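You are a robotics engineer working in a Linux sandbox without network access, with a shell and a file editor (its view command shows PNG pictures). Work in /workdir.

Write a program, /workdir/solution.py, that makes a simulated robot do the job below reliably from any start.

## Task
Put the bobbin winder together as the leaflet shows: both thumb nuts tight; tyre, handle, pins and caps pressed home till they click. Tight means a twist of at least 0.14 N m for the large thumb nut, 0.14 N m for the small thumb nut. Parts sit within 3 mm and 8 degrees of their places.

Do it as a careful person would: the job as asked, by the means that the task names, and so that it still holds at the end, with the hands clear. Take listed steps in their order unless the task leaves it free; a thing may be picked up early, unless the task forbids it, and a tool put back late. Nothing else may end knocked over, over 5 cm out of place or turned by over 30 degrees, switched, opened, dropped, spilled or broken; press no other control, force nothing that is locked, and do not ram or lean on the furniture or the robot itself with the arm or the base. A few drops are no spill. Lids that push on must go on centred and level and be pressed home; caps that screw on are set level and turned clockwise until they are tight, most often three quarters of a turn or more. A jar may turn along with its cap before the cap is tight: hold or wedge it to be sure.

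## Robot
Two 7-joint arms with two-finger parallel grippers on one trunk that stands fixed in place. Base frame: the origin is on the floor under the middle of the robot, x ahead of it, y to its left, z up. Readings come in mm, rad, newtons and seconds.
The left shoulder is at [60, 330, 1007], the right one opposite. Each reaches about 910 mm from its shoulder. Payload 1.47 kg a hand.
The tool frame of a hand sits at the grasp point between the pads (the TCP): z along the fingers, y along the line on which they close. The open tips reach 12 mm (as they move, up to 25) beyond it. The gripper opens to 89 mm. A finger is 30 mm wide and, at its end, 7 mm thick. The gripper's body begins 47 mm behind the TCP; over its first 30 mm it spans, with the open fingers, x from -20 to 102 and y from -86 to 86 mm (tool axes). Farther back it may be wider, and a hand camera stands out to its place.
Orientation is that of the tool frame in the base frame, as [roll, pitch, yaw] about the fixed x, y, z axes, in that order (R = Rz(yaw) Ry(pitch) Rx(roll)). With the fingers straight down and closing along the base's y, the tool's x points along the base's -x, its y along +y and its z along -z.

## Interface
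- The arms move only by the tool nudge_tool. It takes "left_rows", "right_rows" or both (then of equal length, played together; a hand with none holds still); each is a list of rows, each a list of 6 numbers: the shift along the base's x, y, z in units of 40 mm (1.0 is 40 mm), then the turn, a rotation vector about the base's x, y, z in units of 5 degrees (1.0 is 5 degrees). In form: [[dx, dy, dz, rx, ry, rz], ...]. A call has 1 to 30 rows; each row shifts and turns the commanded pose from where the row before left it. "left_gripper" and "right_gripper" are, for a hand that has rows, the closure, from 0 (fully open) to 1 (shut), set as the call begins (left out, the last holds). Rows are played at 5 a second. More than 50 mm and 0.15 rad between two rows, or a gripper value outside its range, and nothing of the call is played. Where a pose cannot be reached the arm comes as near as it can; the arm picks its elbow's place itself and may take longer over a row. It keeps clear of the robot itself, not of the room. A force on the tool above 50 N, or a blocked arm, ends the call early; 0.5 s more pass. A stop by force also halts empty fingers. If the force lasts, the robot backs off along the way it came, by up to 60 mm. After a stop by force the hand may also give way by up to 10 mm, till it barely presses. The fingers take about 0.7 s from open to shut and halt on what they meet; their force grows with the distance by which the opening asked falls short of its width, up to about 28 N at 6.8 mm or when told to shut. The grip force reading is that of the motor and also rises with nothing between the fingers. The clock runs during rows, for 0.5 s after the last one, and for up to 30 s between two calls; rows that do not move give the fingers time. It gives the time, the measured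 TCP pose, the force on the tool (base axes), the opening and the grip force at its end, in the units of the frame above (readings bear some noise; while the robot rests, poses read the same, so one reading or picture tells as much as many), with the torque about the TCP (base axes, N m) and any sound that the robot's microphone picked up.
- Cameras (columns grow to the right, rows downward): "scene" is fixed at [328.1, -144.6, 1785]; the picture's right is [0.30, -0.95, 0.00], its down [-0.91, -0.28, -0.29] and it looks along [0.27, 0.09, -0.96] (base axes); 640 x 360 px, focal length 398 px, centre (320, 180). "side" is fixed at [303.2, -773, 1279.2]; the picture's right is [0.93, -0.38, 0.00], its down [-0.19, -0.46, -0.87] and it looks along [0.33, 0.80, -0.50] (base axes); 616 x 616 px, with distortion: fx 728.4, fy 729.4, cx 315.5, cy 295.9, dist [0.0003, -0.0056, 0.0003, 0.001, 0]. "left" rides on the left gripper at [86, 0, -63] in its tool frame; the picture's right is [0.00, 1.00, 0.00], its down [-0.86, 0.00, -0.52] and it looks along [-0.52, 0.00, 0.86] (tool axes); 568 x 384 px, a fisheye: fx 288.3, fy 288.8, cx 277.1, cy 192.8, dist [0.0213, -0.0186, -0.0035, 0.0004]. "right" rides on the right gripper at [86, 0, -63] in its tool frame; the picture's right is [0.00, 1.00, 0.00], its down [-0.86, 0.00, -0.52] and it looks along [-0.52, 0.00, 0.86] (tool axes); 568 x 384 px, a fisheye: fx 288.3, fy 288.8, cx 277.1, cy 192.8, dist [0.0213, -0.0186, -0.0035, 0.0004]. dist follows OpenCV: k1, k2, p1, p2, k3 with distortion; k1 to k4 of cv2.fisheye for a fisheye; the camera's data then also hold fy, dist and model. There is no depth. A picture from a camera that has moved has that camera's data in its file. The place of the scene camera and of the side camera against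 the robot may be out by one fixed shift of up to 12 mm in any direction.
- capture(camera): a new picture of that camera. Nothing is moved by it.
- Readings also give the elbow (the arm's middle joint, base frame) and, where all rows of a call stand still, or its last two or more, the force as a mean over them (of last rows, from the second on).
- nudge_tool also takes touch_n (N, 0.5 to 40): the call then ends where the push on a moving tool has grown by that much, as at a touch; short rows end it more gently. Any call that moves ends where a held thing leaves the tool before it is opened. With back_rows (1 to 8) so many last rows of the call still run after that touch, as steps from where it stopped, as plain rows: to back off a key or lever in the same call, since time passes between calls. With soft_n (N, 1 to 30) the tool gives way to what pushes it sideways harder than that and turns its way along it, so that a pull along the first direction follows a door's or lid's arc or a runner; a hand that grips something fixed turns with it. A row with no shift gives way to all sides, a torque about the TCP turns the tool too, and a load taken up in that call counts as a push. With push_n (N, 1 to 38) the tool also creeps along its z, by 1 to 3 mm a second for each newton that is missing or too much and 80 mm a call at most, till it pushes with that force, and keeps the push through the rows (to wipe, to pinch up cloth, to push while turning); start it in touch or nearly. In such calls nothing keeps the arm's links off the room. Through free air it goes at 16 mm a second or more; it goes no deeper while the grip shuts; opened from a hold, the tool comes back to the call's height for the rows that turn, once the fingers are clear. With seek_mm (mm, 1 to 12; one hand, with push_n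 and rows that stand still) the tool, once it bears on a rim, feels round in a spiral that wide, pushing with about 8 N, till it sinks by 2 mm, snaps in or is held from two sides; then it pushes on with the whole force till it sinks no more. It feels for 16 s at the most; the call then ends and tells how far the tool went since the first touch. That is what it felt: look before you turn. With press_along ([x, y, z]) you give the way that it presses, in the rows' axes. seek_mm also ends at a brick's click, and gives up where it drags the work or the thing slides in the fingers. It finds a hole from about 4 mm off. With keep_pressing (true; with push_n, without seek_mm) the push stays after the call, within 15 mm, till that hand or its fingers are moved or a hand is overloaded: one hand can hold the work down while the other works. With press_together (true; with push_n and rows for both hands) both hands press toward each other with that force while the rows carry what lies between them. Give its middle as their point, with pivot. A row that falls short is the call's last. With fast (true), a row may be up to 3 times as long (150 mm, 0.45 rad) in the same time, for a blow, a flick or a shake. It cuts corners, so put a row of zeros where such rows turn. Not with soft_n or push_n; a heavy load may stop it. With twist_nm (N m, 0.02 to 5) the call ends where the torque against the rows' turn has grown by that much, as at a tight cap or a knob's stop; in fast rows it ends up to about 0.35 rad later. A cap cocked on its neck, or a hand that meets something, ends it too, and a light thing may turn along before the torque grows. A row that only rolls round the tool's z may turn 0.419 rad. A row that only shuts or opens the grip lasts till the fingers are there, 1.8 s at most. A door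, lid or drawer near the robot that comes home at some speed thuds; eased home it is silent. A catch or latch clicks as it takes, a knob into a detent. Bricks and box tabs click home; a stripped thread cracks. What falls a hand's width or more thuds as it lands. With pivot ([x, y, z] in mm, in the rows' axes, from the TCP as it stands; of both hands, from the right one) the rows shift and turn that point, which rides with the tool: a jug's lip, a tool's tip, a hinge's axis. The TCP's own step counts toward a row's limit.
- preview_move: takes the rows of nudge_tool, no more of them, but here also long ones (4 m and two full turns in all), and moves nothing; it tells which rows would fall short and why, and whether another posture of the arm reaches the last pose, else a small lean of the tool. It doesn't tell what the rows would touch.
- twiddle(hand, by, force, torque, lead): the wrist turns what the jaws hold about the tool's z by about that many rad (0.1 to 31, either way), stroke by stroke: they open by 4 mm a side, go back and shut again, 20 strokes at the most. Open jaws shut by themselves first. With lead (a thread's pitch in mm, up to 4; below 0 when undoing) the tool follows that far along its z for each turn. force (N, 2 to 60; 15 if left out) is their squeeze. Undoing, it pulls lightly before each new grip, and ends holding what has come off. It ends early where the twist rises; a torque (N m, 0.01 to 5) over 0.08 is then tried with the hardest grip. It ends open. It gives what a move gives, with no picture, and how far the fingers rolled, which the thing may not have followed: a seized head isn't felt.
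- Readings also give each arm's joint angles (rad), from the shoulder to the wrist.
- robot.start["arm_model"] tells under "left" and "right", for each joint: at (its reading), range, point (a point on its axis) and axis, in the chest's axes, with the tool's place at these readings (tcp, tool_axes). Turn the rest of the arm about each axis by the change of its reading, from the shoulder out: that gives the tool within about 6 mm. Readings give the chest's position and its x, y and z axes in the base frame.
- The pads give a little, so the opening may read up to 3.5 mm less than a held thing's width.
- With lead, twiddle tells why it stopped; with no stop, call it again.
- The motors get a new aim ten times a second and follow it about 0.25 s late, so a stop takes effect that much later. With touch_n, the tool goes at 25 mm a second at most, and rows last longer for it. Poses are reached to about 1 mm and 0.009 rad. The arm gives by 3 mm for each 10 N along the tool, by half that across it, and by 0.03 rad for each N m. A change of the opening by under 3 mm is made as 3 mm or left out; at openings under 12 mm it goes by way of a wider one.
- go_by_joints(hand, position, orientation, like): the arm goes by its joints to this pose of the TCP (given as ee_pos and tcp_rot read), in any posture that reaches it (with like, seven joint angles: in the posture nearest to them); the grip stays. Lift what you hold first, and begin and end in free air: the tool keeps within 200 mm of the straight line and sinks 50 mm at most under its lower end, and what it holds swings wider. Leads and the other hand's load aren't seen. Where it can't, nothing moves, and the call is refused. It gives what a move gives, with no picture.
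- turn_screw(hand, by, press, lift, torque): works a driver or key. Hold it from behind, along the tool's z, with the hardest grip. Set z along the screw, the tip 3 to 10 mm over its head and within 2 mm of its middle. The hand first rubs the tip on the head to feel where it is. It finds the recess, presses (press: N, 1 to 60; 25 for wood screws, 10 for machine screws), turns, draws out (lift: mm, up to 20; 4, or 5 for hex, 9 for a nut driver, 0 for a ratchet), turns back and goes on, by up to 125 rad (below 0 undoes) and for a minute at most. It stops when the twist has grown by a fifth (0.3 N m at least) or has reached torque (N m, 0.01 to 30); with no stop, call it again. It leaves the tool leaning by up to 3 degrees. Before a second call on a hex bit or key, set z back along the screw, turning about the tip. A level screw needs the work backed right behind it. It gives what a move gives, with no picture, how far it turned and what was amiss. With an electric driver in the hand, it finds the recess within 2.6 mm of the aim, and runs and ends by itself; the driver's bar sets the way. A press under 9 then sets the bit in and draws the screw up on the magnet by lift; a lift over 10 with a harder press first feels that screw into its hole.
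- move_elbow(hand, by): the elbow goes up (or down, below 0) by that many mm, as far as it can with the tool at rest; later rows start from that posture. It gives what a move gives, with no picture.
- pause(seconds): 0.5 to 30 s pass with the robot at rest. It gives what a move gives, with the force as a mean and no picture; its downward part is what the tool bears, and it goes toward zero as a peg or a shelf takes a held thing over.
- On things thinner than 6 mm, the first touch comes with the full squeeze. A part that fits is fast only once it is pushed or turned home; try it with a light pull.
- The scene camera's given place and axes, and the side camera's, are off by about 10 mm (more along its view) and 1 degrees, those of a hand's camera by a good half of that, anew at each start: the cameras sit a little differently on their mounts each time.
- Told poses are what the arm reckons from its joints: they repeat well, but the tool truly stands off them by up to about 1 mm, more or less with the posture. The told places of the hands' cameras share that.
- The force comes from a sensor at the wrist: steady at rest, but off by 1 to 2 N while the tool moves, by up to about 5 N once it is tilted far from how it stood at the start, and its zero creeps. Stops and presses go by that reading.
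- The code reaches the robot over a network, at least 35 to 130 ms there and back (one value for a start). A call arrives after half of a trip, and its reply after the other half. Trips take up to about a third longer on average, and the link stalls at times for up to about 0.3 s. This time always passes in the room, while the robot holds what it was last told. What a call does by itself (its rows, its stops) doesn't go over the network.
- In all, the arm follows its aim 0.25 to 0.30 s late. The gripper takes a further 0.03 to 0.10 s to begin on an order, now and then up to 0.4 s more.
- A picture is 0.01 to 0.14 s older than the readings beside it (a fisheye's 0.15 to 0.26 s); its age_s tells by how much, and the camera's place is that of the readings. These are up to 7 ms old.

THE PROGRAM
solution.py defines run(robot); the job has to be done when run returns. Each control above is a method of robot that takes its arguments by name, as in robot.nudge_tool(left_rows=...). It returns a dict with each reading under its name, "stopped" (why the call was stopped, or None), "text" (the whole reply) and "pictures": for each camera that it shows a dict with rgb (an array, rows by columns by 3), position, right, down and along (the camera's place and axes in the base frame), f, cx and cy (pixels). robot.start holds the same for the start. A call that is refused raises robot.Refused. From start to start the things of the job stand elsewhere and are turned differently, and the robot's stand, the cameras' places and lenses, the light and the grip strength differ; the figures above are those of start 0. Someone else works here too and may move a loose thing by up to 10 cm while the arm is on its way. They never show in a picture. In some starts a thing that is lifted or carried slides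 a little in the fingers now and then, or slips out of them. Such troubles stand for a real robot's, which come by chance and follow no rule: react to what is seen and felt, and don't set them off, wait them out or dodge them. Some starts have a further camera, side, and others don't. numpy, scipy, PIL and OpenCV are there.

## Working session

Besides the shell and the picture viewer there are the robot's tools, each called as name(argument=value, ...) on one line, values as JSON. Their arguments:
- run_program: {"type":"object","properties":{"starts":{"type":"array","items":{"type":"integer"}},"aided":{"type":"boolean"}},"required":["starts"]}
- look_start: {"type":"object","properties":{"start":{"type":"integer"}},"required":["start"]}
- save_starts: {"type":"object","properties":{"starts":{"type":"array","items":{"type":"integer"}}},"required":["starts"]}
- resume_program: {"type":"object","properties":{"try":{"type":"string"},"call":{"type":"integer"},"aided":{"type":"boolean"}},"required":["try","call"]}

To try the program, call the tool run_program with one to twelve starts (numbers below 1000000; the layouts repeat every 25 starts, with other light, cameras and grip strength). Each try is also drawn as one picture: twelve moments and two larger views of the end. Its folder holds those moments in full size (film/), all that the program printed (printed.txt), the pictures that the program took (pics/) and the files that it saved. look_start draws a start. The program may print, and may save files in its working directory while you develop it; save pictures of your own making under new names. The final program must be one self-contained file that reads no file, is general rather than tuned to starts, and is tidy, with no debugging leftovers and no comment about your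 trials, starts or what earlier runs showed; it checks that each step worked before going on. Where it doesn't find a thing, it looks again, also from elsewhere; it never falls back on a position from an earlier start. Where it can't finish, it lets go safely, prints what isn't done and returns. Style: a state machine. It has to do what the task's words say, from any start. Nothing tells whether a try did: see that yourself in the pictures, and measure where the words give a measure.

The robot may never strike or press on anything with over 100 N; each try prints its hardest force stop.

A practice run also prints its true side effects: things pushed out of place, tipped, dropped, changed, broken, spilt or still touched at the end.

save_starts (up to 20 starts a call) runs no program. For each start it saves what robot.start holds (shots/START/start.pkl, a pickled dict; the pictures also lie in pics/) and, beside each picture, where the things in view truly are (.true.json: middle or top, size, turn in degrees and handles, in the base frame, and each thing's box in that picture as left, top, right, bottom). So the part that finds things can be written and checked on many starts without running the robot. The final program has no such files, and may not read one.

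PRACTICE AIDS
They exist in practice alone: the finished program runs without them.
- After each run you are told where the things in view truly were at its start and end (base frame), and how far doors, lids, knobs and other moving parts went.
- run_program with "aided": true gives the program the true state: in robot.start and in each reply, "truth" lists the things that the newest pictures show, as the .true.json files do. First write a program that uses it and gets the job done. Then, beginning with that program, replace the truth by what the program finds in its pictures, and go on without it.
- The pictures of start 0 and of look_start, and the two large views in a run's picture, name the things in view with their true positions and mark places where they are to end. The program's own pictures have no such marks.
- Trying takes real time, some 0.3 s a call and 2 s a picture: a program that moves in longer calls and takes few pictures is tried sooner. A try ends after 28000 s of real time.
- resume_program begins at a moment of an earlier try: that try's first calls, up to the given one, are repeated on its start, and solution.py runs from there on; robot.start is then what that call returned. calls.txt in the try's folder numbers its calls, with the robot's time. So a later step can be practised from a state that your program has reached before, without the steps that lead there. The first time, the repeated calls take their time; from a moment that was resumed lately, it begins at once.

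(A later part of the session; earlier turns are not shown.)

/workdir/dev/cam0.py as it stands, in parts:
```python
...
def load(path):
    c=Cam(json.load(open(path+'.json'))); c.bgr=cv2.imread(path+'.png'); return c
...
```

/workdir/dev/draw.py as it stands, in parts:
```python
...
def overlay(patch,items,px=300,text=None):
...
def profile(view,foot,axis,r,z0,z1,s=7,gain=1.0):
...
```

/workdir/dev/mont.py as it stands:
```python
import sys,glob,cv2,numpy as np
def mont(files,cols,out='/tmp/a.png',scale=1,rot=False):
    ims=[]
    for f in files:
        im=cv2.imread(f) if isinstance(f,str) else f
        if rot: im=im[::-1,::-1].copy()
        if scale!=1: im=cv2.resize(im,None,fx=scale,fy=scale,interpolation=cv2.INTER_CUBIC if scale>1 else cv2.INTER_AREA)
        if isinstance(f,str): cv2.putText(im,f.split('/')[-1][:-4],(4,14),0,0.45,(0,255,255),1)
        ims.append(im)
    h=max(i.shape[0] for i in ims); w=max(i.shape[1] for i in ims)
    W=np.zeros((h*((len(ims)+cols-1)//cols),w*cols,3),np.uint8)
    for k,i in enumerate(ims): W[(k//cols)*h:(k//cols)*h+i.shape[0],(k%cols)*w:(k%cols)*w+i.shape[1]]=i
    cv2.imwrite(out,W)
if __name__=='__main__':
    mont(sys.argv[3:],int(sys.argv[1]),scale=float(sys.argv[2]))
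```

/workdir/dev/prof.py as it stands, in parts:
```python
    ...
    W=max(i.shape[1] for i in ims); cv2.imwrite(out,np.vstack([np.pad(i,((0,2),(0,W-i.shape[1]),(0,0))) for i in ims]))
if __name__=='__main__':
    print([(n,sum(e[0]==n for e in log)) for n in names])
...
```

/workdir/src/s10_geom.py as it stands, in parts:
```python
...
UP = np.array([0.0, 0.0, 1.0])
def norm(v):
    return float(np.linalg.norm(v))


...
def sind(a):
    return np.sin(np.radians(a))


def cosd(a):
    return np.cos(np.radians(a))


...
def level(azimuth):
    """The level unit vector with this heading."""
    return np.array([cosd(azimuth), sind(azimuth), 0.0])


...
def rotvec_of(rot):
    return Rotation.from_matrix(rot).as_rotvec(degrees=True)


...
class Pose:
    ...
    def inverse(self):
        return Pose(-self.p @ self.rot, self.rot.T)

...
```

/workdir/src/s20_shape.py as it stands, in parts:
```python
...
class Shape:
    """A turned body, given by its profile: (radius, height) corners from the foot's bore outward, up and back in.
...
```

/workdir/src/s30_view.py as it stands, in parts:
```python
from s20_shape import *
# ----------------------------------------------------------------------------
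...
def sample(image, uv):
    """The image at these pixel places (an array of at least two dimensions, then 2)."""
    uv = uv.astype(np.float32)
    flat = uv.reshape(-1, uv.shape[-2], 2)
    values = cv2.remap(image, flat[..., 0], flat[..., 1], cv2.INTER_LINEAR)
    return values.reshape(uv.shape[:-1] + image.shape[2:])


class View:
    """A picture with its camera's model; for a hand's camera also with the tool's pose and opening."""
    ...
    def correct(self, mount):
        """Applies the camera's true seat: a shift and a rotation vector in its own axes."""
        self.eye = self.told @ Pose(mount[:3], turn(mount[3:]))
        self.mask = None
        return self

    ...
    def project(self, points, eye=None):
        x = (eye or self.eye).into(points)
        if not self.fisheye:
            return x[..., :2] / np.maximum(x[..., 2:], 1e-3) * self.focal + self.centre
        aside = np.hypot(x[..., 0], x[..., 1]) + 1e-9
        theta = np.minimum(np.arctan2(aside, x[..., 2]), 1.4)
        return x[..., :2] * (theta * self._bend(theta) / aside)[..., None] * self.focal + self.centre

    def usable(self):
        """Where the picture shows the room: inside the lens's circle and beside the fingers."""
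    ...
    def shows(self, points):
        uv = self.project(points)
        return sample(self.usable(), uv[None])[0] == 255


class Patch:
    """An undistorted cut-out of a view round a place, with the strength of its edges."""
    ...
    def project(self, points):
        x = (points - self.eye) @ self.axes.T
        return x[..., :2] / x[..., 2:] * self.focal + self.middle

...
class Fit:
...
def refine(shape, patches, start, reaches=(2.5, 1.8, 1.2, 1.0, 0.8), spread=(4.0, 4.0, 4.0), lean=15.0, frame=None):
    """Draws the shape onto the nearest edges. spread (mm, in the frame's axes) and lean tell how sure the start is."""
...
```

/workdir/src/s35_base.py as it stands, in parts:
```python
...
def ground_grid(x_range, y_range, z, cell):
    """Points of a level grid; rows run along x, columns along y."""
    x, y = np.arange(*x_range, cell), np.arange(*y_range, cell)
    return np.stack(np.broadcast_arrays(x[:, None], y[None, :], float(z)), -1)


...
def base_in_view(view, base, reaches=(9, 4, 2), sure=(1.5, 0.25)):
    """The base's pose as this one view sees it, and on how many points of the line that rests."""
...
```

View /tmp/a.png

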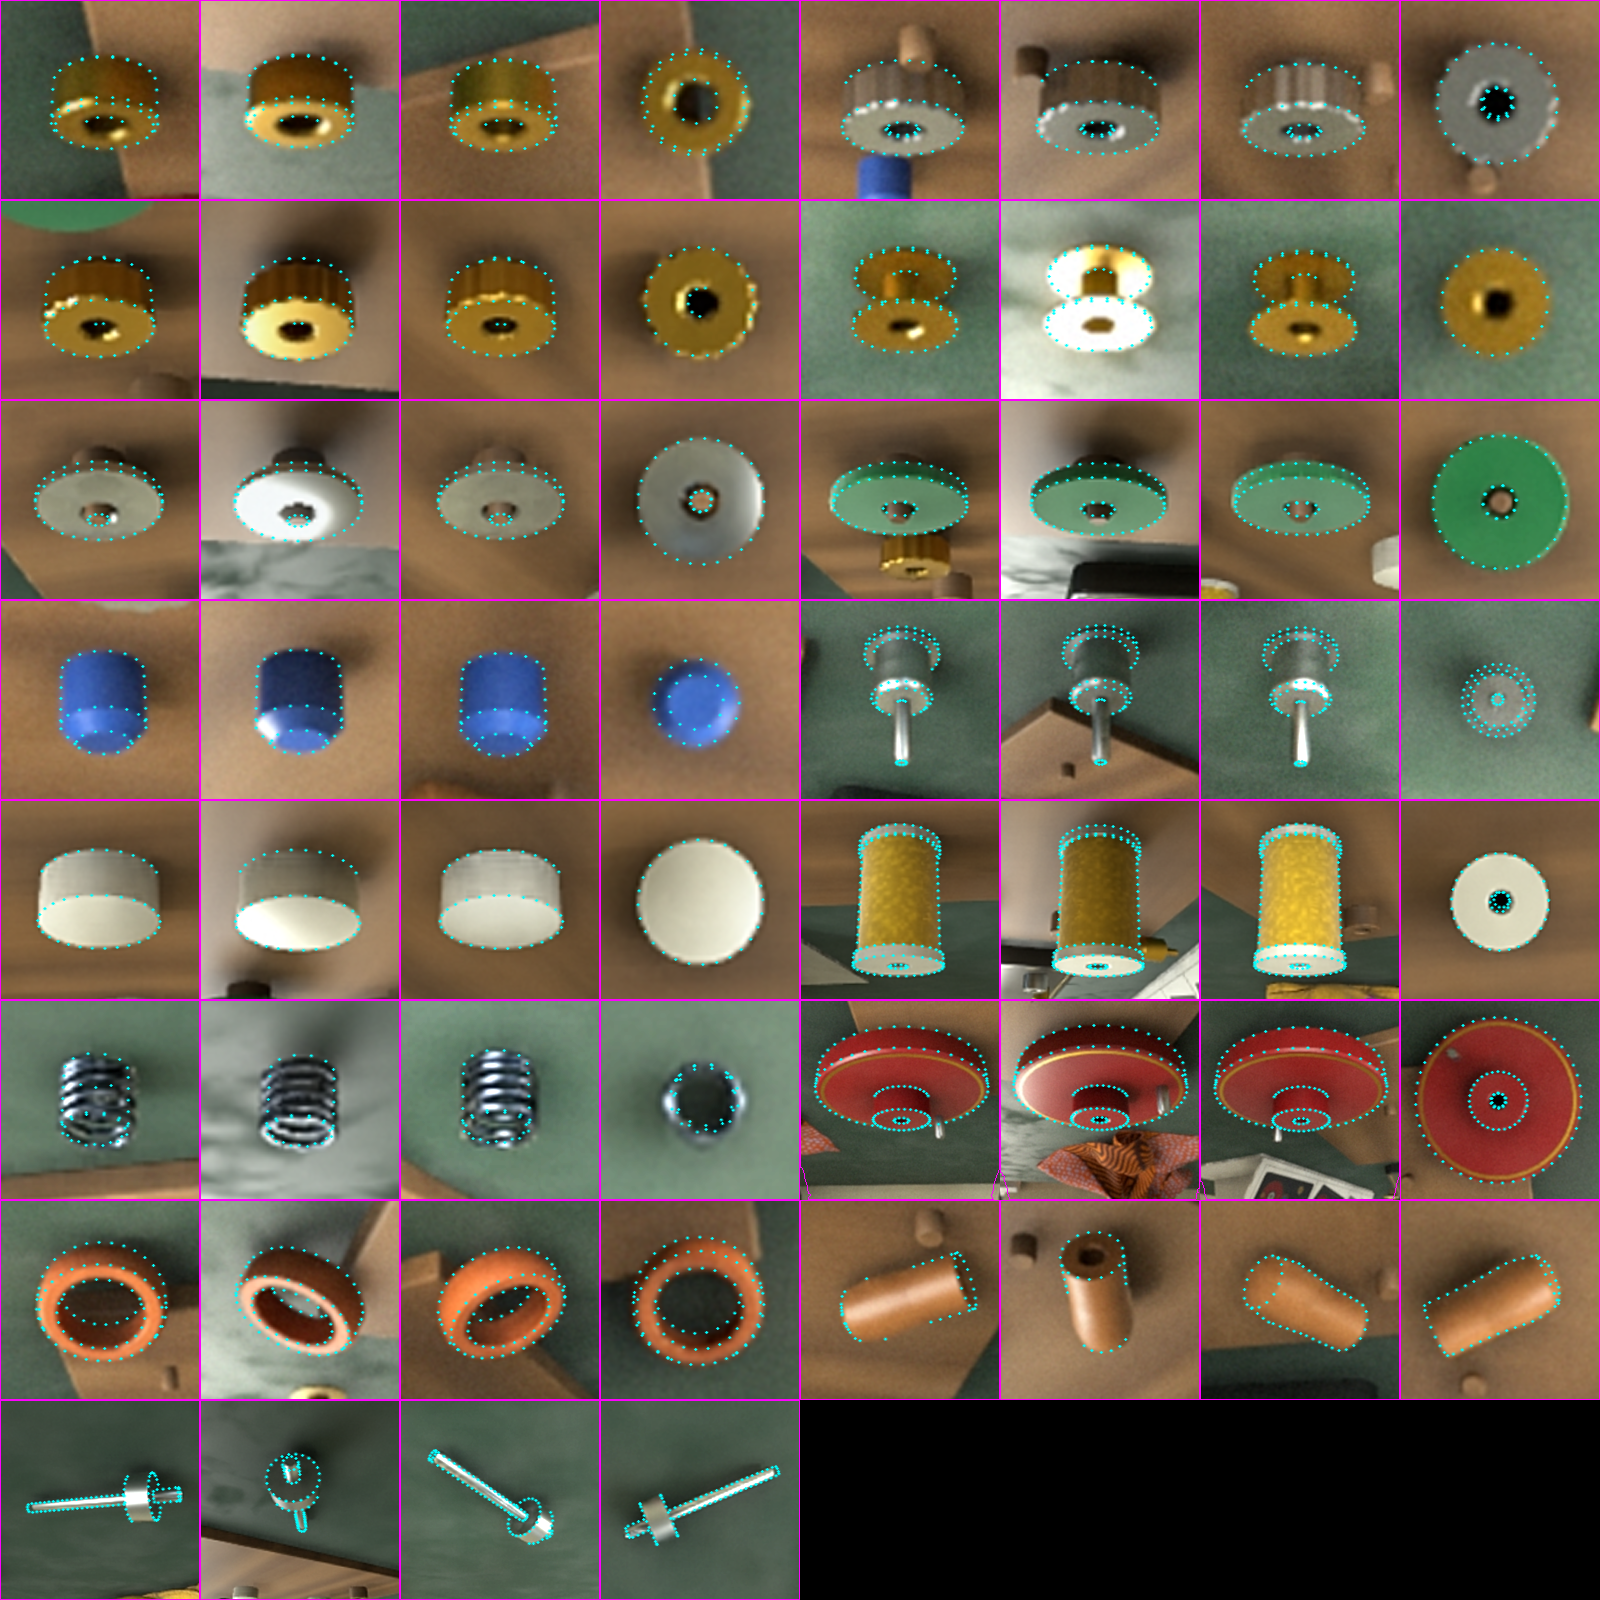

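```bash
cd /workdir/dev && cat > data.py <<'EOF'
import sys,pickle,glob,json; sys.path[:0]=['/workdir/src','/workdir/dev']
def survey(k):
    return pickle.load(open('/workdir/runs/%s_start%d/log.pkl'%('006' if k<3 else '007',k),'rb'))
def truth(k):
    T={}
    for f in glob.glob('/workdir/shots/%d/pics/*.true.json'%k):
        for t in json.load(open(f))['things']: T[t['name'],tuple(t['centre'])]=t
    for key,t in survey(k)['truth'].items(): T[t['name'],tuple(t['centre'])]=t
    return list(T.values())
EOF
cat > feat.py <<'EOF'
from draw import *; from data import *; from s35_base import *
F={'wpost':((0,-60),[(0,0),(4,0),(4,45.8),(2.8,47),(0,47)]),'spost':((0,0.5),[(0,0),(4,0),(4,24.3),(2.8,25.5),(0,25.5)]),
'tpost':((-32,58),[(0,0),(8.7,0),(8.7,10),(3,10),(3,42),(2.1,43),(0,43)]),'gsock':((40,40),[(2.5,0),(7,0),(7,11.4),(6.4,12),(2.7,12)]),'ssock':((34,93),[(3,0),(9,0),(9,11.4),(8.4,12),(3.2,12)])}
S={n:Shape(p) for n,(c,p) in F.items()}; out={n:[] for n in F}; ims=[]
for k in range(12):
    L=survey(k); vs=[]
    for h in ('left','right'):
        for v in L[h]['calib']:
            b,n=base_in_view(v.correct(L[h]['mount']),L[h]['base'])
            if n>45: v.eye=b.inverse()@v.eye; v.tool=b.inverse()@v.tool; vs.append(v)
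    for n,(c,p) in F.items():
        c=np.r_[c,S[n].height/2]; ps=[Patch(v,c,S[n].size+10) for v in vs if v.shows(c[None])[0]]
        f=max((refine(S[n],ps,Fit(c+[dx,dy,0],UP),(2.5,2,1.5,1,.8),lean=.3) for dx in (-3,0,3) for dy in (-3,0,3)),key=lambda f:f.match)
        out[n].append(np.r_[f.centre[:2],f.centre[2]+S[n].height/2,f.match])
        if k==4: ims+=[overlay(p,[(S[n],f)],200) for p in ps[:7]]
for n in F: print(n,np.median(out[n],0),np.std(out[n],0))
mont(ims,7)
EOF
python feat.py
cat > ortho.py <<'EOF'
from draw import *; from data import *; from s35_base import *
def mosaic(L,z=748,cell=1.0):
    g=ground_grid((470,930),(-640,680),z,cell)[::-1,::-1]; acc=np.zeros(g.shape,np.float32); w=np.zeros(g.shape[:2],np.float32)
    for h in ('left','right'):
        for v in L[h]['survey']:
            uv=v.project(g); u=sample(v.usable(),uv)==255; d=g-v.eye.p; c=-d[...,2]/np.linalg.norm(d,axis=-1)
            ww=u*c**60; acc+=sample(v.rgb,uv)*ww[...,None]; w+=ww
    return (acc/np.maximum(w,1e-30)[...,None]).astype(np.uint8)[...,::-1].copy()
if __name__=='__main__':
    for j in range(3):
        ims=[]
        for k in range(4*j,4*j+4):
            m=mosaic(survey(k)); cv2.putText(m,str(k),(5,20),0,.7,(0,255,255),2)
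            for y in range(-600,700,100): cv2.putText(m,str(y),(679-y-12,455),0,.35,(0,255,255),1)
            for x in range(500,930,100): cv2.putText(m,str(x),(0,929-x+3),0,.35,(0,255,255),1)
            ims.append(m)
        mont(ims,1,'/tmp/o%d.png'%j)
EOF
python ortho.py
```

```text
wpost [ -0.01 -60.01  47.24   0.46] [0.12 0.07 0.15 0.03]
spost [ 0.27  0.61 25.64  0.44] [0.11 0.08 0.11 0.02]
tpost [-31.92  58.04  43.42   0.34] [0.05 0.06 0.17 0.01]
gsock [40.07 40.11 12.43  0.51] [0.1  0.07 0.15 0.02]
ssock [30.08 92.01 12.14  0.49] [0.09 0.04 0.08 0.02]
```

View /tmp/o1.png

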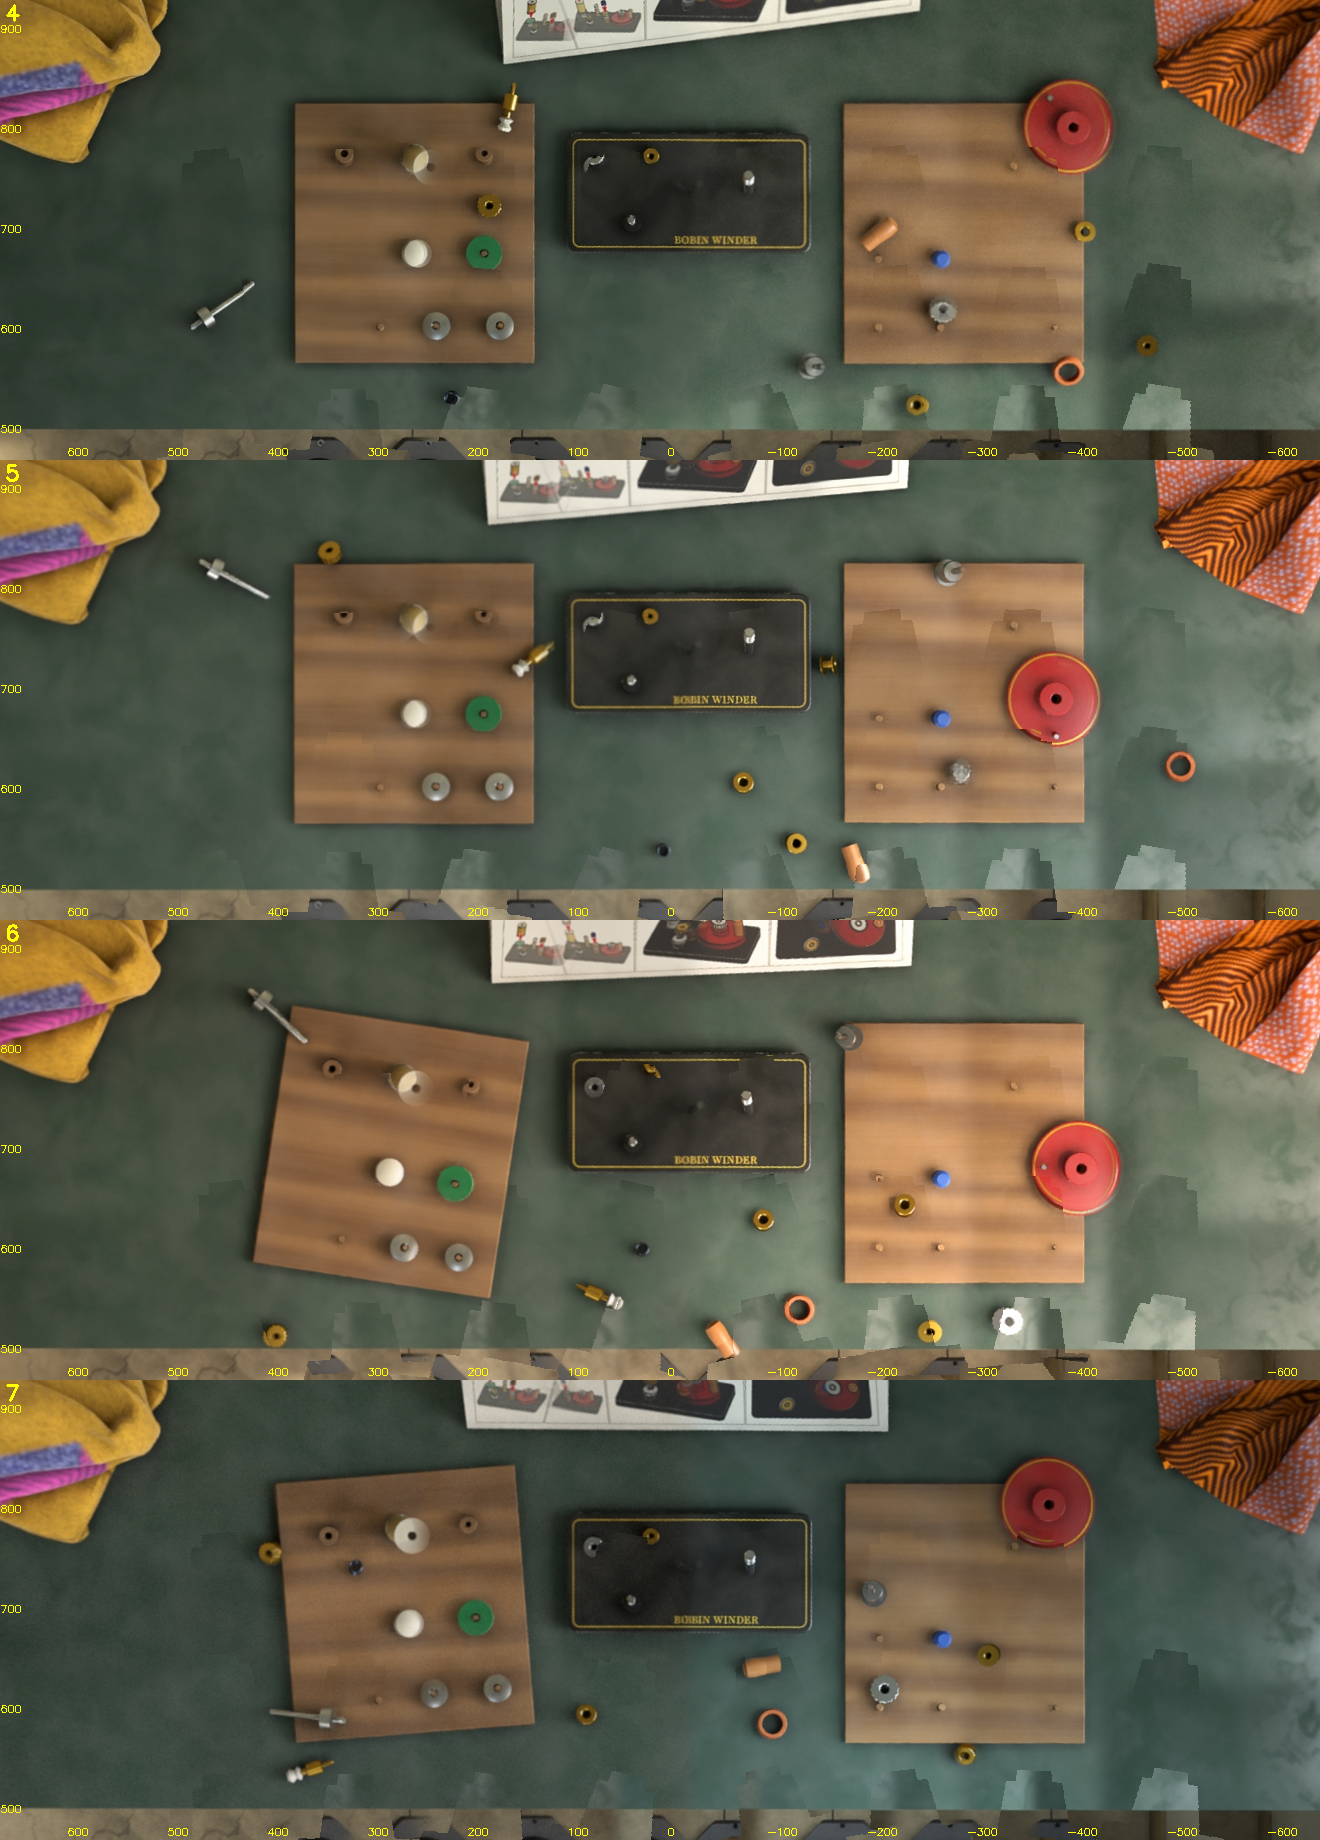

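```bash
cd /workdir/dev && cat > t1.py <<'EOF'
from draw import *; from data import *; from s35_base import *
log=pickle.load(open('/workdir/runs/008_start4/log.pkl','rb')); L=survey(4)
for i,(n,p,v) in enumerate(log):
    b,c=base_in_view(v,L['left']['base'],(18,9,4,2),(6,1))
    if c>35: print(i,n,b.p,rotvec_of(b.rot),c,'tcp',v.tool.p)
EOF
python t1.py; grep -n "go_by\|nudge" /workdir/runs/008_start4/calls.txt | sed -n 1,3p
```

```text
0 tension disc5 [734.4   -7.65 760.2 ] [-0.41 -0.99  1.08] 41 tcp [584.6 184.7 835. ]
1 tension disc5 [735.51  -9.83 758.59] [-0.58  0.13 -0.26] 53 tcp [600.6 197.6 835.2]
2 tension disc5 [735.64 -10.29 756.91] [-0.13  0.12 -0.33] 36 tcp [591.7 165.2 834.7]
3 tension disc5 [736.59 -10.08 757.01] [-0.02  0.02  0.01] 39 tcp [562.4 190.9 850.3]
4 tension disc5 [736.69 -10.05 756.14] [-0.07 -0.1  -0.  ] 104 tcp [545.8 195.1 850.3]
9 tension disc6 [737.2  -10.77 755.93] [-0.1  -0.2  -0.06] 109 tcp [544.2 249.6 849.9]
14 tension spring7 [737.17 -10.6  756.15] [ 0.03 -0.03  0.08] 107 tcp [474.9 241.5 850.1]
15 felt pad8 [738.17 -13.61 756.45] [-0.43  0.08 -0.61] 48 tcp [659.  199.1 812. ]
16 felt pad8 [735.33 -11.5  758.98] [-0.9   0.11 -0.65] 47 tcp [674.9 213.2 812.3]
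18 felt pad8 [736.24  -9.84 757.02] [-0.12  0.15 -0.05] 87 tcp [637.1 203.7 850.1]
19 felt pad8 [736.4   -9.83 756.85] [ 0.01 -0.02  0.04] 113 tcp [620.3 207.7 850. ]
23 cotton spool9 [736.38 -10.22 757.93] [-0.25  0.12 -0.07] 57 tcp [731.4 269.  850.1]
24 cotton spool9 [736.16  -9.5  757.45] [-0.06  0.16 -0.05] 69 tcp [714.1 270.  850.3]
25 small thumb nut14 [736.28 -10.28 757.04] [-0.1   0.02 -0.14] 71 tcp [704.8 193.7 834.9]
26 small thumb nut14 [736.37 -10.   757.23] [ 0.05 -0.12 -0.15] 38 tcp [719.4 207.7 835.1]
28 small thumb nut14 [736.3   -9.78 757.25] [-0.06  0.13 -0.05] 82 tcp [681.7 198.7 850. ]
29 small thumb nut14 [736.1   -9.71 756.97] [ 0.05 -0.03  0.01] 111 tcp [665.  202.1 849.9]
35 scap [735.38 -10.12 756.96] [ 0.03  0.02 -0.31] 37 tcp [659.3 267.5 811.9]
36 scap [734.94 -15.54 758.93] [-1.31  0.18 -1.27] 39 tcp [673.  282.2 812. ]
38 scap [736.33  -9.92 757.43] [-0.09  0.16 -0.04] 61 tcp [636.3 269.4 850.3]
39 scap [736.27  -9.61 757.04] [0.04 0.01 0.04] 90 tcp [618.7 270.9 849.8]
40 spost [736.46 -10.08 757.07] [0.   0.04 0.  ] 122 tcp [720.6  -1.8 835. ]
41 spost [736.55 -10.16 757.04] [-0.06  0.13 -0.05] 122 tcp [700.6   8.4 849.8]
42 spost [736.58  -9.55 756.71] [ 0.01 -0.05 -0.01] 115 tcp [684.7  16.2 850. ]
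43 tpost [736.48 -10.01 757.08] [-0.04 -0.02 -0.04] 114 tcp [688.5  55.2 835.3]
44 tpost [736.8   -9.78 757.47] [-0.09  0.02 -0.07] 70 tcp [706.3  65.9 835.3]
45 tpost [736.61 -10.05 756.86] [-0.01  0.01 -0.  ] 82 tcp [692.6  35.2 835.3]
46 tpost [736.75  -9.91 757.01] [-0.05  0.11 -0.04] 135 tcp [667.6  64.7 849.7]
47 tpost [736.33  -9.82 756.82] [-0.02  0.   -0.02] 132 tcp [651.1  71.9 850. ]
48 gsock [736.47  -9.96 756.92] [-0.03  0.06 -0.01] 107 tcp [760.5  37.3 835.3]
49 gsock [736.52  -9.86 757.16] [-0.07  0.08 -0.03] 123 tcp [738.8  45.6 850.2]
50 gsock [736.37  -9.9  756.92] [ 0.02  0.01 -0.01] 118 tcp [723.1  51.8 850.1]
51 ssock [742.01  -7.6  757.08] [-0.05 -0.03 -2.67] 115 tcp [749.9  88.1 834.6]
52 ssock [739.2   -8.81 765.67] [-5.09  2.37 -5.2 ] 56 tcp [766.5 100.4 835. ]
53 ssock [741.89  -7.97 757.12] [-0.02  0.01 -2.66] 59 tcp [754.9  68.2 835.1]
54 ssock [741.91  -7.7  757.05] [-0.05  0.06 -2.68] 114 tcp [728.3  95.5 850. ]
55 ssock [741.74  -7.46 756.93] [ 0.01 -0.02 -2.67] 114 tcp [712.3 101.5 849.7]
65 brass spacer1 [716.96 -17.01 776.75] [1.91 4.53 0.56] 79 tcp [ 467.7 -250.   849.9]
66 bobbin spindle2 [742.64  -6.46 758.42] [ 1.15  0.33 -2.43] 43 tcp [ 547.  -138.3  835.2]
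67 bobbin spindle2 [753.24  -9.12 755.13] [ 0.03  0.32 -2.97] 62 tcp [ 552.5 -118.8  835.3]
68 bobbin spindle2 [728.68 -12.33 765.18] [2.66 2.13 0.83] 47 tcp [ 564. -150.  835.]
70 bobbin spindle2 [742.33  -6.6  756.37] [ 0.18 -0.09 -2.53] 108 tcp [ 509.9 -153.2  850. ]
85 rubber tyre10 [736.01 -10.56 762.81] [ 1.12  1.01 -1.2 ] 50 tcp [ 500.8 -382.4  849.9]
89 bobbin cap11 [742.14  -7.12 757.06] [-0.2  -0.07 -2.81] 70 tcp [ 631.9 -265.   849.6]
90 bobbin cap11 [741.81  -6.81 757.87] [ 0.03  0.08 -2.69] 85 tcp [ 614.2 -266.5  850.4]
95 large thumb nut12 [733.09 -11.36 769.7 ] [3.29 4.71 1.22] 65 tcp [ 561.5 -268.2  849.8]
96 crank handle13 [737.36  -8.56 760.51] [ 0.83  0.73 -1.74] 62 tcp [ 679.5 -205.8  835. ]
98 crank handle13 [742.59  -7.09 756.71] [-0.21 -0.01 -2.8 ] 74 tcp [ 694.8 -220.   835.3]
99 crank handle13 [742.05  -7.19 757.41] [-0.07  0.14 -2.72] 97 tcp [ 657.4 -210.3  850.2]
100 crank handle13 [741.58  -6.7  757.29] [-0.02 -0.1  -2.72] 114 tcp [ 640.1 -214.   850.3]
101 wpost [741.39  -7.15 757.98] [-0.01  0.14 -2.72] 110 tcp [720.1 -76.4 835.3]
102 wpost [742.03  -6.7  757.73] [ 0.11 -0.11 -2.73] 84 tcp [725.2 -55.9 835.2]
103 wpost [742.19  -7.82 757.58] [-0.1   0.01 -2.75] 100 tcp [737.  -88.1 835.2]
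104 wpost [741.97  -6.98 757.55] [-0.03  0.06 -2.73] 136 tcp [698.6 -84.6 850.3]
105 wpost [741.49  -7.17 757.72] [ 0.01  0.13 -2.7 ] 128 tcp [681.9 -91.2 849.9]
1:1 3.6 s go_by_joints
2:2 4.4 s nudge_tool
3:3 8.3 s go_by_joints
```

```bash
cd /workdir/dev && cat > t2.py <<'EOF'
from draw import *; from data import *; from s35_base import *
log=pickle.load(open('/workdir/runs/008_start4/log.pkl','rb'))
l0=pickle.load(open('/workdir/runs/004_start0/log.pkl','rb'))
m0={'left':np.array([3.4,0.14,1.6,0.06,0.21,-0.73]),'right':np.array([1.71,-5.61,-0.33,0.17,0.52,-0.18])}
V=lambda n:[View(e[3]).correct(m0[e[2]]) for e in l0 if e[0]==n]
guide=Shape([(0,0),(2,0),(2,11),(7,11),(7,27),(2.7,27),(2.7,35),(4,35),(7,37),(7,39),(4.5,42),(7,45),(7,46),(4,49),(0,49)])
ims=[]
def fit(s,vs,c,tilts,rad=8):
    ps=[Patch(v,c,s.size+16) for v in vs]
    return max((refine(s,ps,Fit(c+d,level(a)*sind(t)+UP*cosd(t)),(5,4,3,2,1.5,1),spread=(8,8,3)) for a in range(0,360,20) for t in tilts for d in np.array([[0,0,0],[rad,0,0],[-rad,0,0],[0,rad,0],[0,-rad,0]])),key=lambda f:f.match)
c=[e[1] for e in l0 if e[0]=='guide'][0]; print(c)
f=fit(guide,V('guide'),np.array(c,float)+[15,10,0],(90,),12); print(f)
rows=[[profile(v,f.centre-f.axis*guide.height/2,f.axis,14,-5,55,9) for v in V('guide')]]
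pin=Shape([(0,0),(2.5,0),(2.5,11),(11,11),(11,21),(2.5,21),(2.5,79),(0,79)])
f=fit(pin,V('pin'),np.array([751,336,757.]),(98,),3); print(f)
rows.append([profile(v,f.centre-f.axis*pin.height/2,f.axis,14,-5,84,9) for v in V('pin')])
cv2.imwrite('/tmp/a.png',np.vstack([np.hstack(r) for r in rows]))
h=Shape([(0,0),(8,0),(8,14),(9,27),(7.8,33),(4.5,36),(0,36)])
f=fit(h,V('handle'),np.array([590,64,749.]),(88,),3); print(f)
r1=[profile(v,f.centre-f.axis*h.height/2,f.axis,14,-5,42,9) for v in V('handle')]
sp=Shape([(0,0),(13,0),(13,2),(10,2),(10,20),(8.6,21.5),(2.5,21.5),(2.5,43),(0,43)])
L=survey(2); t=[t for t in truth(2) if 'spindle' in t['name']][0]; c=np.array(t['centre']); vs=[v for hh in ('left','right') for v in L[hh]['survey']+L[hh]['calib'] if v.shows(c[None])[0]]
vs=sorted(vs,key=lambda v:norm(v.eye.p-c))[:5]
f=fit(sp,vs,c,(t['tilt'],),3); print(f,t)
r2=[profile(v,f.centre-f.axis*sp.height/2,f.axis,14,-5,48,9) for v in vs]
cv2.imwrite('/tmp/b.png',np.vstack([np.hstack(r1),np.hstack(r2)]))
EOF
python t2.py
```

```text
(512, 235, 748)
Fit(centre=array([525.86, 254.47, 747.95]), axis=array([ 0.97,  0.23, -0.02]), match=np.float64(0.3963016639392308), evidence=np.float64(19.622940855362163))
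Fit(centre=array([749.76, 335.83, 758.31]), axis=array([-0.97,  0.19, -0.15]), match=np.float64(0.5119454903971183), evidence=np.float64(45.06645643063827))
Fit(centre=array([590.  ,  64.15, 749.03]), axis=array([-0.48, -0.88,  0.04]), match=np.float64(0.7192343397610544), evidence=np.float64(45.5217610163154))
Fit(centre=array([ 585.73, -440.86,  750.01]), axis=array([ 0.04, -0.99, -0.15]), match=np.float64(0.3910478233129003), evidence=np.float64(14.347609710309978)) {'name': 'bobbin spindle', 'centre': [587.0, -441.0, 749.0], 'size': [26.0, 25.0, 43.0], 'yaw': 12.0, 'tilt': 100, 'foot_top_z': [728.0, 771.0]}
```

View /tmp/a.png

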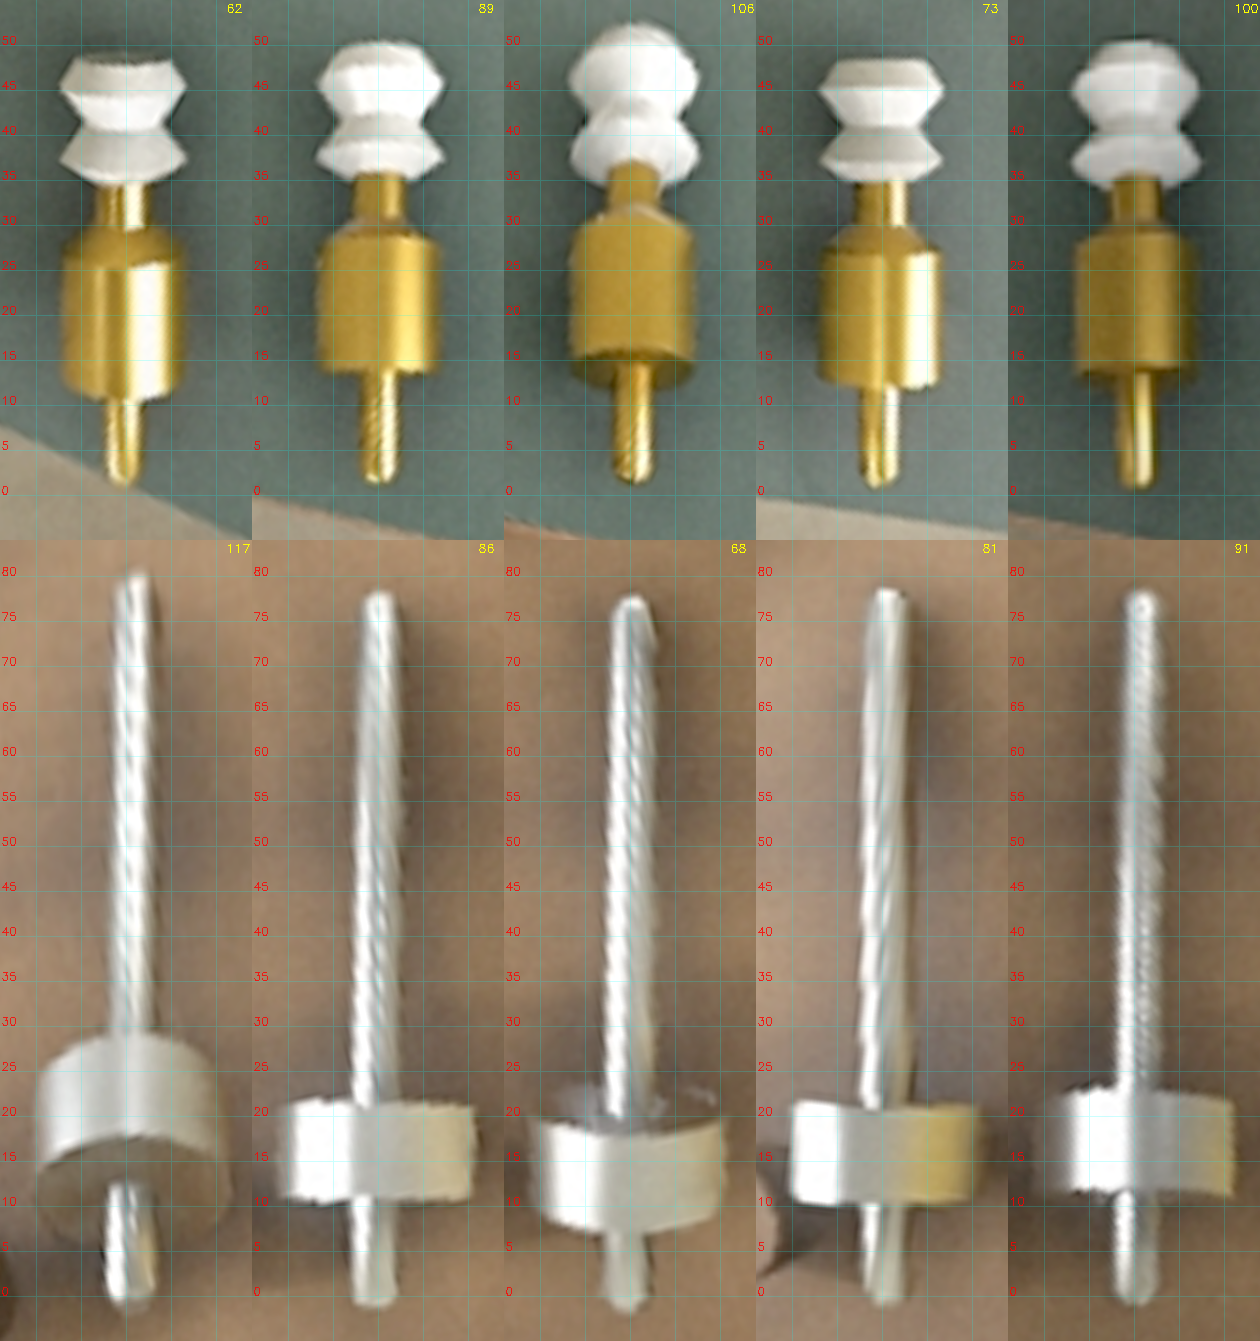

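View /tmp/b.png

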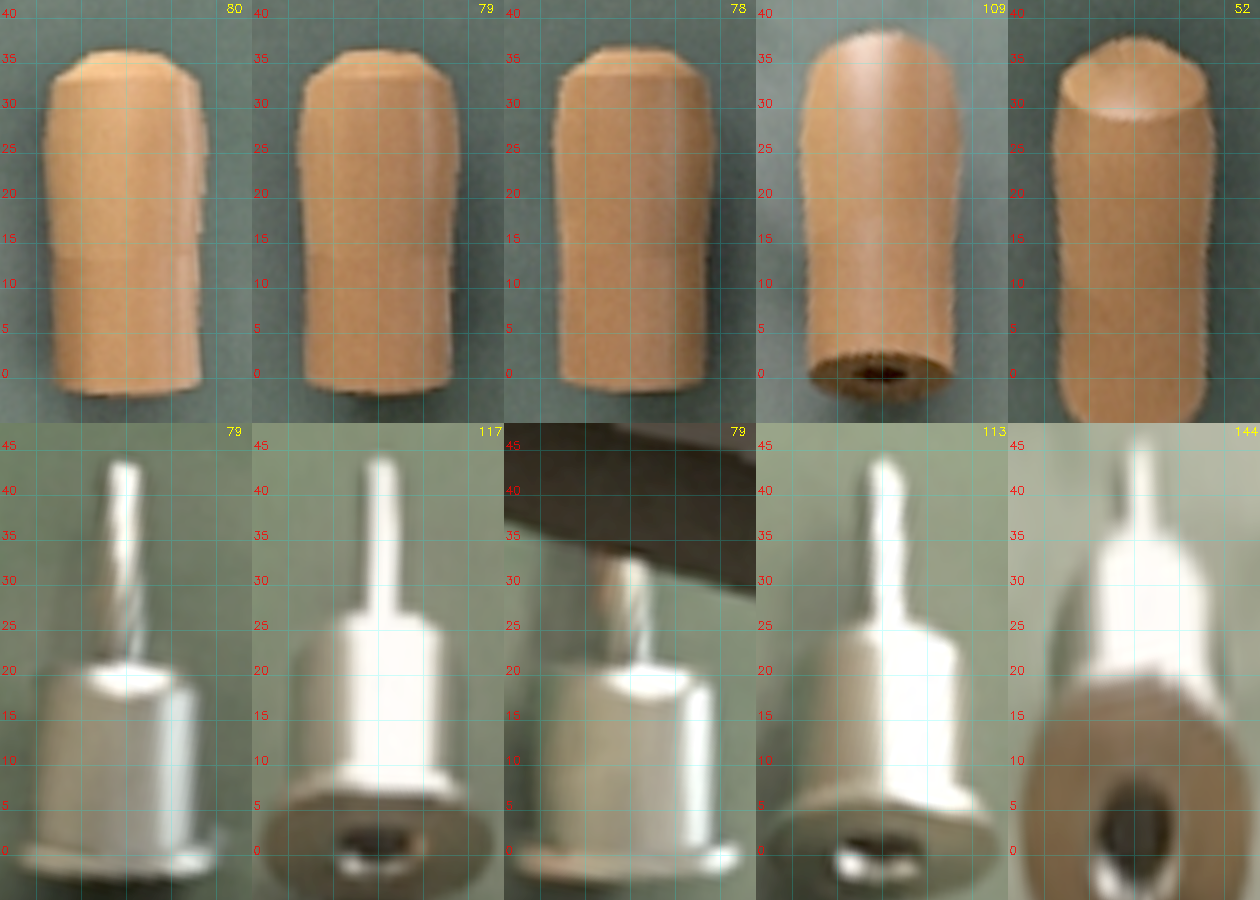

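```bash
cd /workdir && cat > src/s25_parts.py <<'EOF'
from s20_shape import *
# ----------------------------------------------------------------------------
# The kit
# ----------------------------------------------------------------------------


@dataclass(eq=False)
class Kind:
    """A kind of part: its shape, the stretches of its height that may be gripped, and its colours."""

    name: str
    shape: Shape
    bands: tuple
    colours: tuple
    reversible: bool = False


def mirrored(half, height):
    """A profile whose upper half mirrors this lower half."""
    return Shape(half + [(r, height - z) for r, z in reversed(half)])


def rod(radius, height, chamfer):
    return Shape([(0, 0), (radius, 0), (radius, height - chamfer), (radius - chamfer, height), (0, height)])


def tube(bore, radius, height):
    return mirrored([(bore, 0), (radius, 0)], height)


SPACER = Kind('spacer', mirrored([(4.4, 0), (9.3, 0), (10, 0.7)], 10), ((0.7, 9.3),), ('brass',), True)
SPINDLE = Kind('bobbin spindle', Shape([(4.4, 0), (13, 0), (13, 2), (10, 2), (10, 19.7), (8.5, 21.2), (2.4, 21.2),
                                        (2.4, 42.2), (1.7, 43), (0, 43), (0, 17), (4.4, 17)]), ((4, 19.7),), ('steel',))
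TYRE = Kind('rubber tyre', mirrored([(10.1, 0), (13.8, 0), (15, 2.2)], 9), ((2.2, 6.8),), ('orange',), True)
WHEEL = Kind('drive wheel', Shape([(4.2, 0), (44, 0), (45, 1), (45, 10), (44, 11), (14.8, 11), (14.8, 23), (4.2, 23)]),
             ((13, 23),), ('red',))
LARGE_NUT = Kind('large thumb nut', Shape([(3.8, 0), (8, 0), (8, 4), (12.9, 4), (12.9, 14), (3.8, 14)]),
                 ((4, 14),), ('steel',))
HANDLE = Kind('crank handle', Shape([(2.8, 0), (8, 0), (8, 13.5), (9, 26), (8, 33), (4, 36), (0, 36), (0, 15),
                                     (2.8, 15)]), ((17, 31),), ('wood',))
DISC = Kind('tension disc', Shape([(3.6, 0), (13, 0), (13, 2.4), (6, 5), (3.6, 5)]), ((0, 2.4),), ('steel',))
SPRING = Kind('tension spring', tube(4.7, 6.3, 12), ((0, 12),), ('dark',), True)
SMALL_NUT = Kind('small thumb nut', Shape([(3.1, 0), (7, 0), (7, 3.3), (10.8, 3.3), (10.8, 13), (3.1, 13)]),
                 ((3.3, 13),), ('brass',))
SPOOL_PIN = Kind('spool pin', Shape([(0, 0), (1.8, 0), (2.5, 0.8), (2.5, 12), (11, 12), (11, 22), (2.5, 22),
                                     (2.5, 78), (1.7, 79), (0, 79)]), ((12, 22),), ('steel',))
GUIDE = Kind('thread guide', Shape([(0, 0), (1.5, 0), (2.2, 0.8), (2.2, 11.7), (7, 11.7), (7, 26.7), (2.8, 29.2),
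                                    (2.8, 33.7), (4, 33.7), (7, 36.2), (4.8, 40.2), (7, 44.2), (4.5, 47.7),
                                    (0, 47.7)]), ((11.7, 26.7),), ('brass', 'cream'))
FELT = Kind('felt pad', tube(3.9, 16.8, 4), ((0, 4),), ('green',), True)
BOBBIN = Kind('brass bobbin', mirrored([(2.9, 0), (10, 0), (10, 0.8), (3.7, 0.8)], 12), ((0, 12),), ('brass',), True)
SPOOL = Kind('cotton spool', mirrored([(3.4, 0), (14.1, 0), (14.1, 3.2), (13.1, 3.2)], 43), ((28, 43),),
             ('cream', 'brass'), True)
BOBBIN_CAP = Kind('bobbin cap', Shape([(2.6, 0), (8, 0), (8, 11.7), (5, 15), (0, 15), (0, 10), (2.6, 10)]),
                  ((0, 11.7),), ('blue',))
SPOOL_CAP = Kind('spool cap', Shape([(2.6, 0), (13.1, 0), (13.1, 10.4), (0, 10.4), (0, 8), (2.6, 8)]),
                 ((0, 10.4),), ('cream',))

CRANK_PIN = rod(2.5, 15, 0.7)
CRANK_RADIUS = 35.0

# What stands on the base, in the frame of its top.
WHEEL_POST, SPINDLE_POST, TENSION_POST = (0.0, -60.0), (0.1, 0.6), (-32.0, 58.0)
GUIDE_SOCKET, SPOOL_SOCKET = (40.0, 40.0), (30.0, 92.0)
FIXTURES = {
    WHEEL_POST: rod(4, 47.2, 1.2),
    SPINDLE_POST: rod(4, 25.6, 1.2),
    TENSION_POST: Shape([(0, 0), (8.8, 0), (8.8, 10), (3, 10), (3, 42.4), (2.1, 43.4), (0, 43.4)]),
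    GUIDE_SOCKET: Shape([(2.6, 0), (7, 0), (7, 11.6), (6.4, 12.2), (2.6, 12.2)]),
    SPOOL_SOCKET: Shape([(3.1, 0), (9, 0), (9, 11.5), (8.4, 12.1), (3.1, 12.1)]),
}


class Finish(Enum):
    REST = auto()
    CLICK = auto()
    SCREW = auto()


@dataclass(eq=False)
class Step:
    """Where a part goes: the heights of its foot over the base as it first meets its place, and when it is home."""

    kind: Kind
    post: tuple
    entry: float
    seat: float
    finish: Finish = Finish.REST


LEAFLET = (
    Step(SPACER, SPINDLE_POST, 25.6, 0),
    Step(SPACER, WHEEL_POST, 47.2, 0),
    Step(SPINDLE, SPINDLE_POST, 25.6, 10),
    Step(TYRE, SPINDLE_POST, 31.2, 12, Finish.CLICK),
    Step(WHEEL, WHEEL_POST, 47.2, 10),
    Step(LARGE_NUT, WHEEL_POST, 47.2, 33, Finish.SCREW),
    Step(HANDLE, None, 36, 21, Finish.CLICK),
    Step(DISC, TENSION_POST, 43.4, 10),
    Step(DISC, TENSION_POST, 43.4, 15),
    Step(SPRING, TENSION_POST, 43.4, 20),
    Step(SMALL_NUT, TENSION_POST, 43.4, 32, Finish.SCREW),
    Step(SPOOL_PIN, SPOOL_SOCKET, 12.1, 0, Finish.CLICK),
    Step(GUIDE, GUIDE_SOCKET, 12.2, 0.5, Finish.CLICK),
    Step(FELT, SPOOL_SOCKET, 79, 22),
    Step(BOBBIN, SPINDLE_POST, 53, 31.2),
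    Step(SPOOL, SPOOL_SOCKET, 79, 26),
    Step(BOBBIN_CAP, SPINDLE_POST, 53, 43.2, Finish.CLICK),
    Step(SPOOL_CAP, SPOOL_SOCKET, 79, 69, Finish.CLICK),
)
KINDS = tuple(dict.fromkeys(step.kind for step in LEAFLET))
EOF
sed -i 's/from s20_shape import \*/from s25_parts import */; s/- 29.0)/- 29.4)/' src/s30_view.py
cd dev && cat > t3.py <<'EOF'
from draw import *; from data import *; from s35_base import *
# board geometry in layout 4: rectified views of both boards from all survey views
L=survey(4); ims=[]
for h,cy in (('left',265),('right',-293)):
    g=ground_grid((550,845),(cy-135,cy+135),749,0.4)[::-1,::-1]; st=[]
    for v in L[h]['survey']:
        uv=v.project(g); u=sample(v.usable(),uv)==255; im=sample(v.rgb,uv).astype(np.float32); d=g-v.eye.p
        im[~u|(-d[...,2]/np.linalg.norm(d,axis=-1)<0.8)]=np.nan; st.append(im)
    m=np.nan_to_num(np.nanmean(st,0))[...,::-1]; m=np.clip((m-30)*1.7,0,255).astype(np.uint8).copy()
    for y in range(-120,121,20): cv2.putText(m,str(cy+y),(int((135-y)*2.5)-12,12),0,.35,(0,255,255),1); cv2.line(m,(int((135-y)*2.5),14),(int((135-y)*2.5),24),(0,255,255))
    for x in range(560,841,20): cv2.putText(m,str(x),(0,int((845-x)*2.5)+3),0,.35,(0,255,255),1)
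    ims.append(m)
mont(ims,2)
# pegs and sockets
allv={h:[v for k in (4,5) for v in survey(k)[h]['survey']] for h in ('left','right')}
from dims import fitdims
log=pickle.load(open('/workdir/runs/008_start4/log.pkl','rb'))
for h,pts in (('left',[(602,295),(772,195),(772,335)]),('right',[(602,-198),(602,-260),(602,-374),(672,-198),(764,-333)])):
    for p in pts:
        c=np.array([*p,753.]); vs=sorted([v for v in allv[h]+[e[2] for e in log] if v.shows(c[None])[0]],key=lambda v:norm(v.eye.p-c))[:8]
        ps=[Patch(v,c,18) for v in vs]; best=None
        for r in (2,2.5,3,3.5,4,7,8):
            for hh in (5,6,7,8,10,12,14):
                s=Shape([(0,0),(r,0),(r,hh),(0,hh)]); f=refine(s,ps,Fit(np.array([*p,749+hh/2]),UP),(3,2,1.5,1),spread=(4,4,.3),lean=.3)
                if best is None or f.match>best[0]: best=(round(f.match,2),r,hh,f.centre)
        print(h,p,best)
EOF
python t3.py 2>&1 | grep -v Warn
```

```text
left (602, 295) (np.float64(0.13), 2, 7, array([601.37, 294.15, 752.56]))
left (772, 195) (np.float64(0.38), 8, 10, array([771.72, 194.83, 754.02]))
left (772, 335) (np.float64(0.35), 3, 10, array([771.42, 334.76, 754.02]))
right (602, -198) (np.float64(0.38), 3.5, 5, array([ 601.58, -198.75,  751.47]))
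right (602, -260) (np.float64(0.36), 3.5, 7, array([ 601.55, -259.59,  752.31]))
right (602, -374) (np.float64(0.39), 2, 5, array([ 601.97, -373.58,  751.67]))
right (672, -198) (np.float64(0.34), 4, 5, array([ 671.83, -198.88,  751.98]))
right (764, -333) (np.float64(0.31), 3.5, 7, array([ 762.1 , -333.83,  752.5 ]))
```

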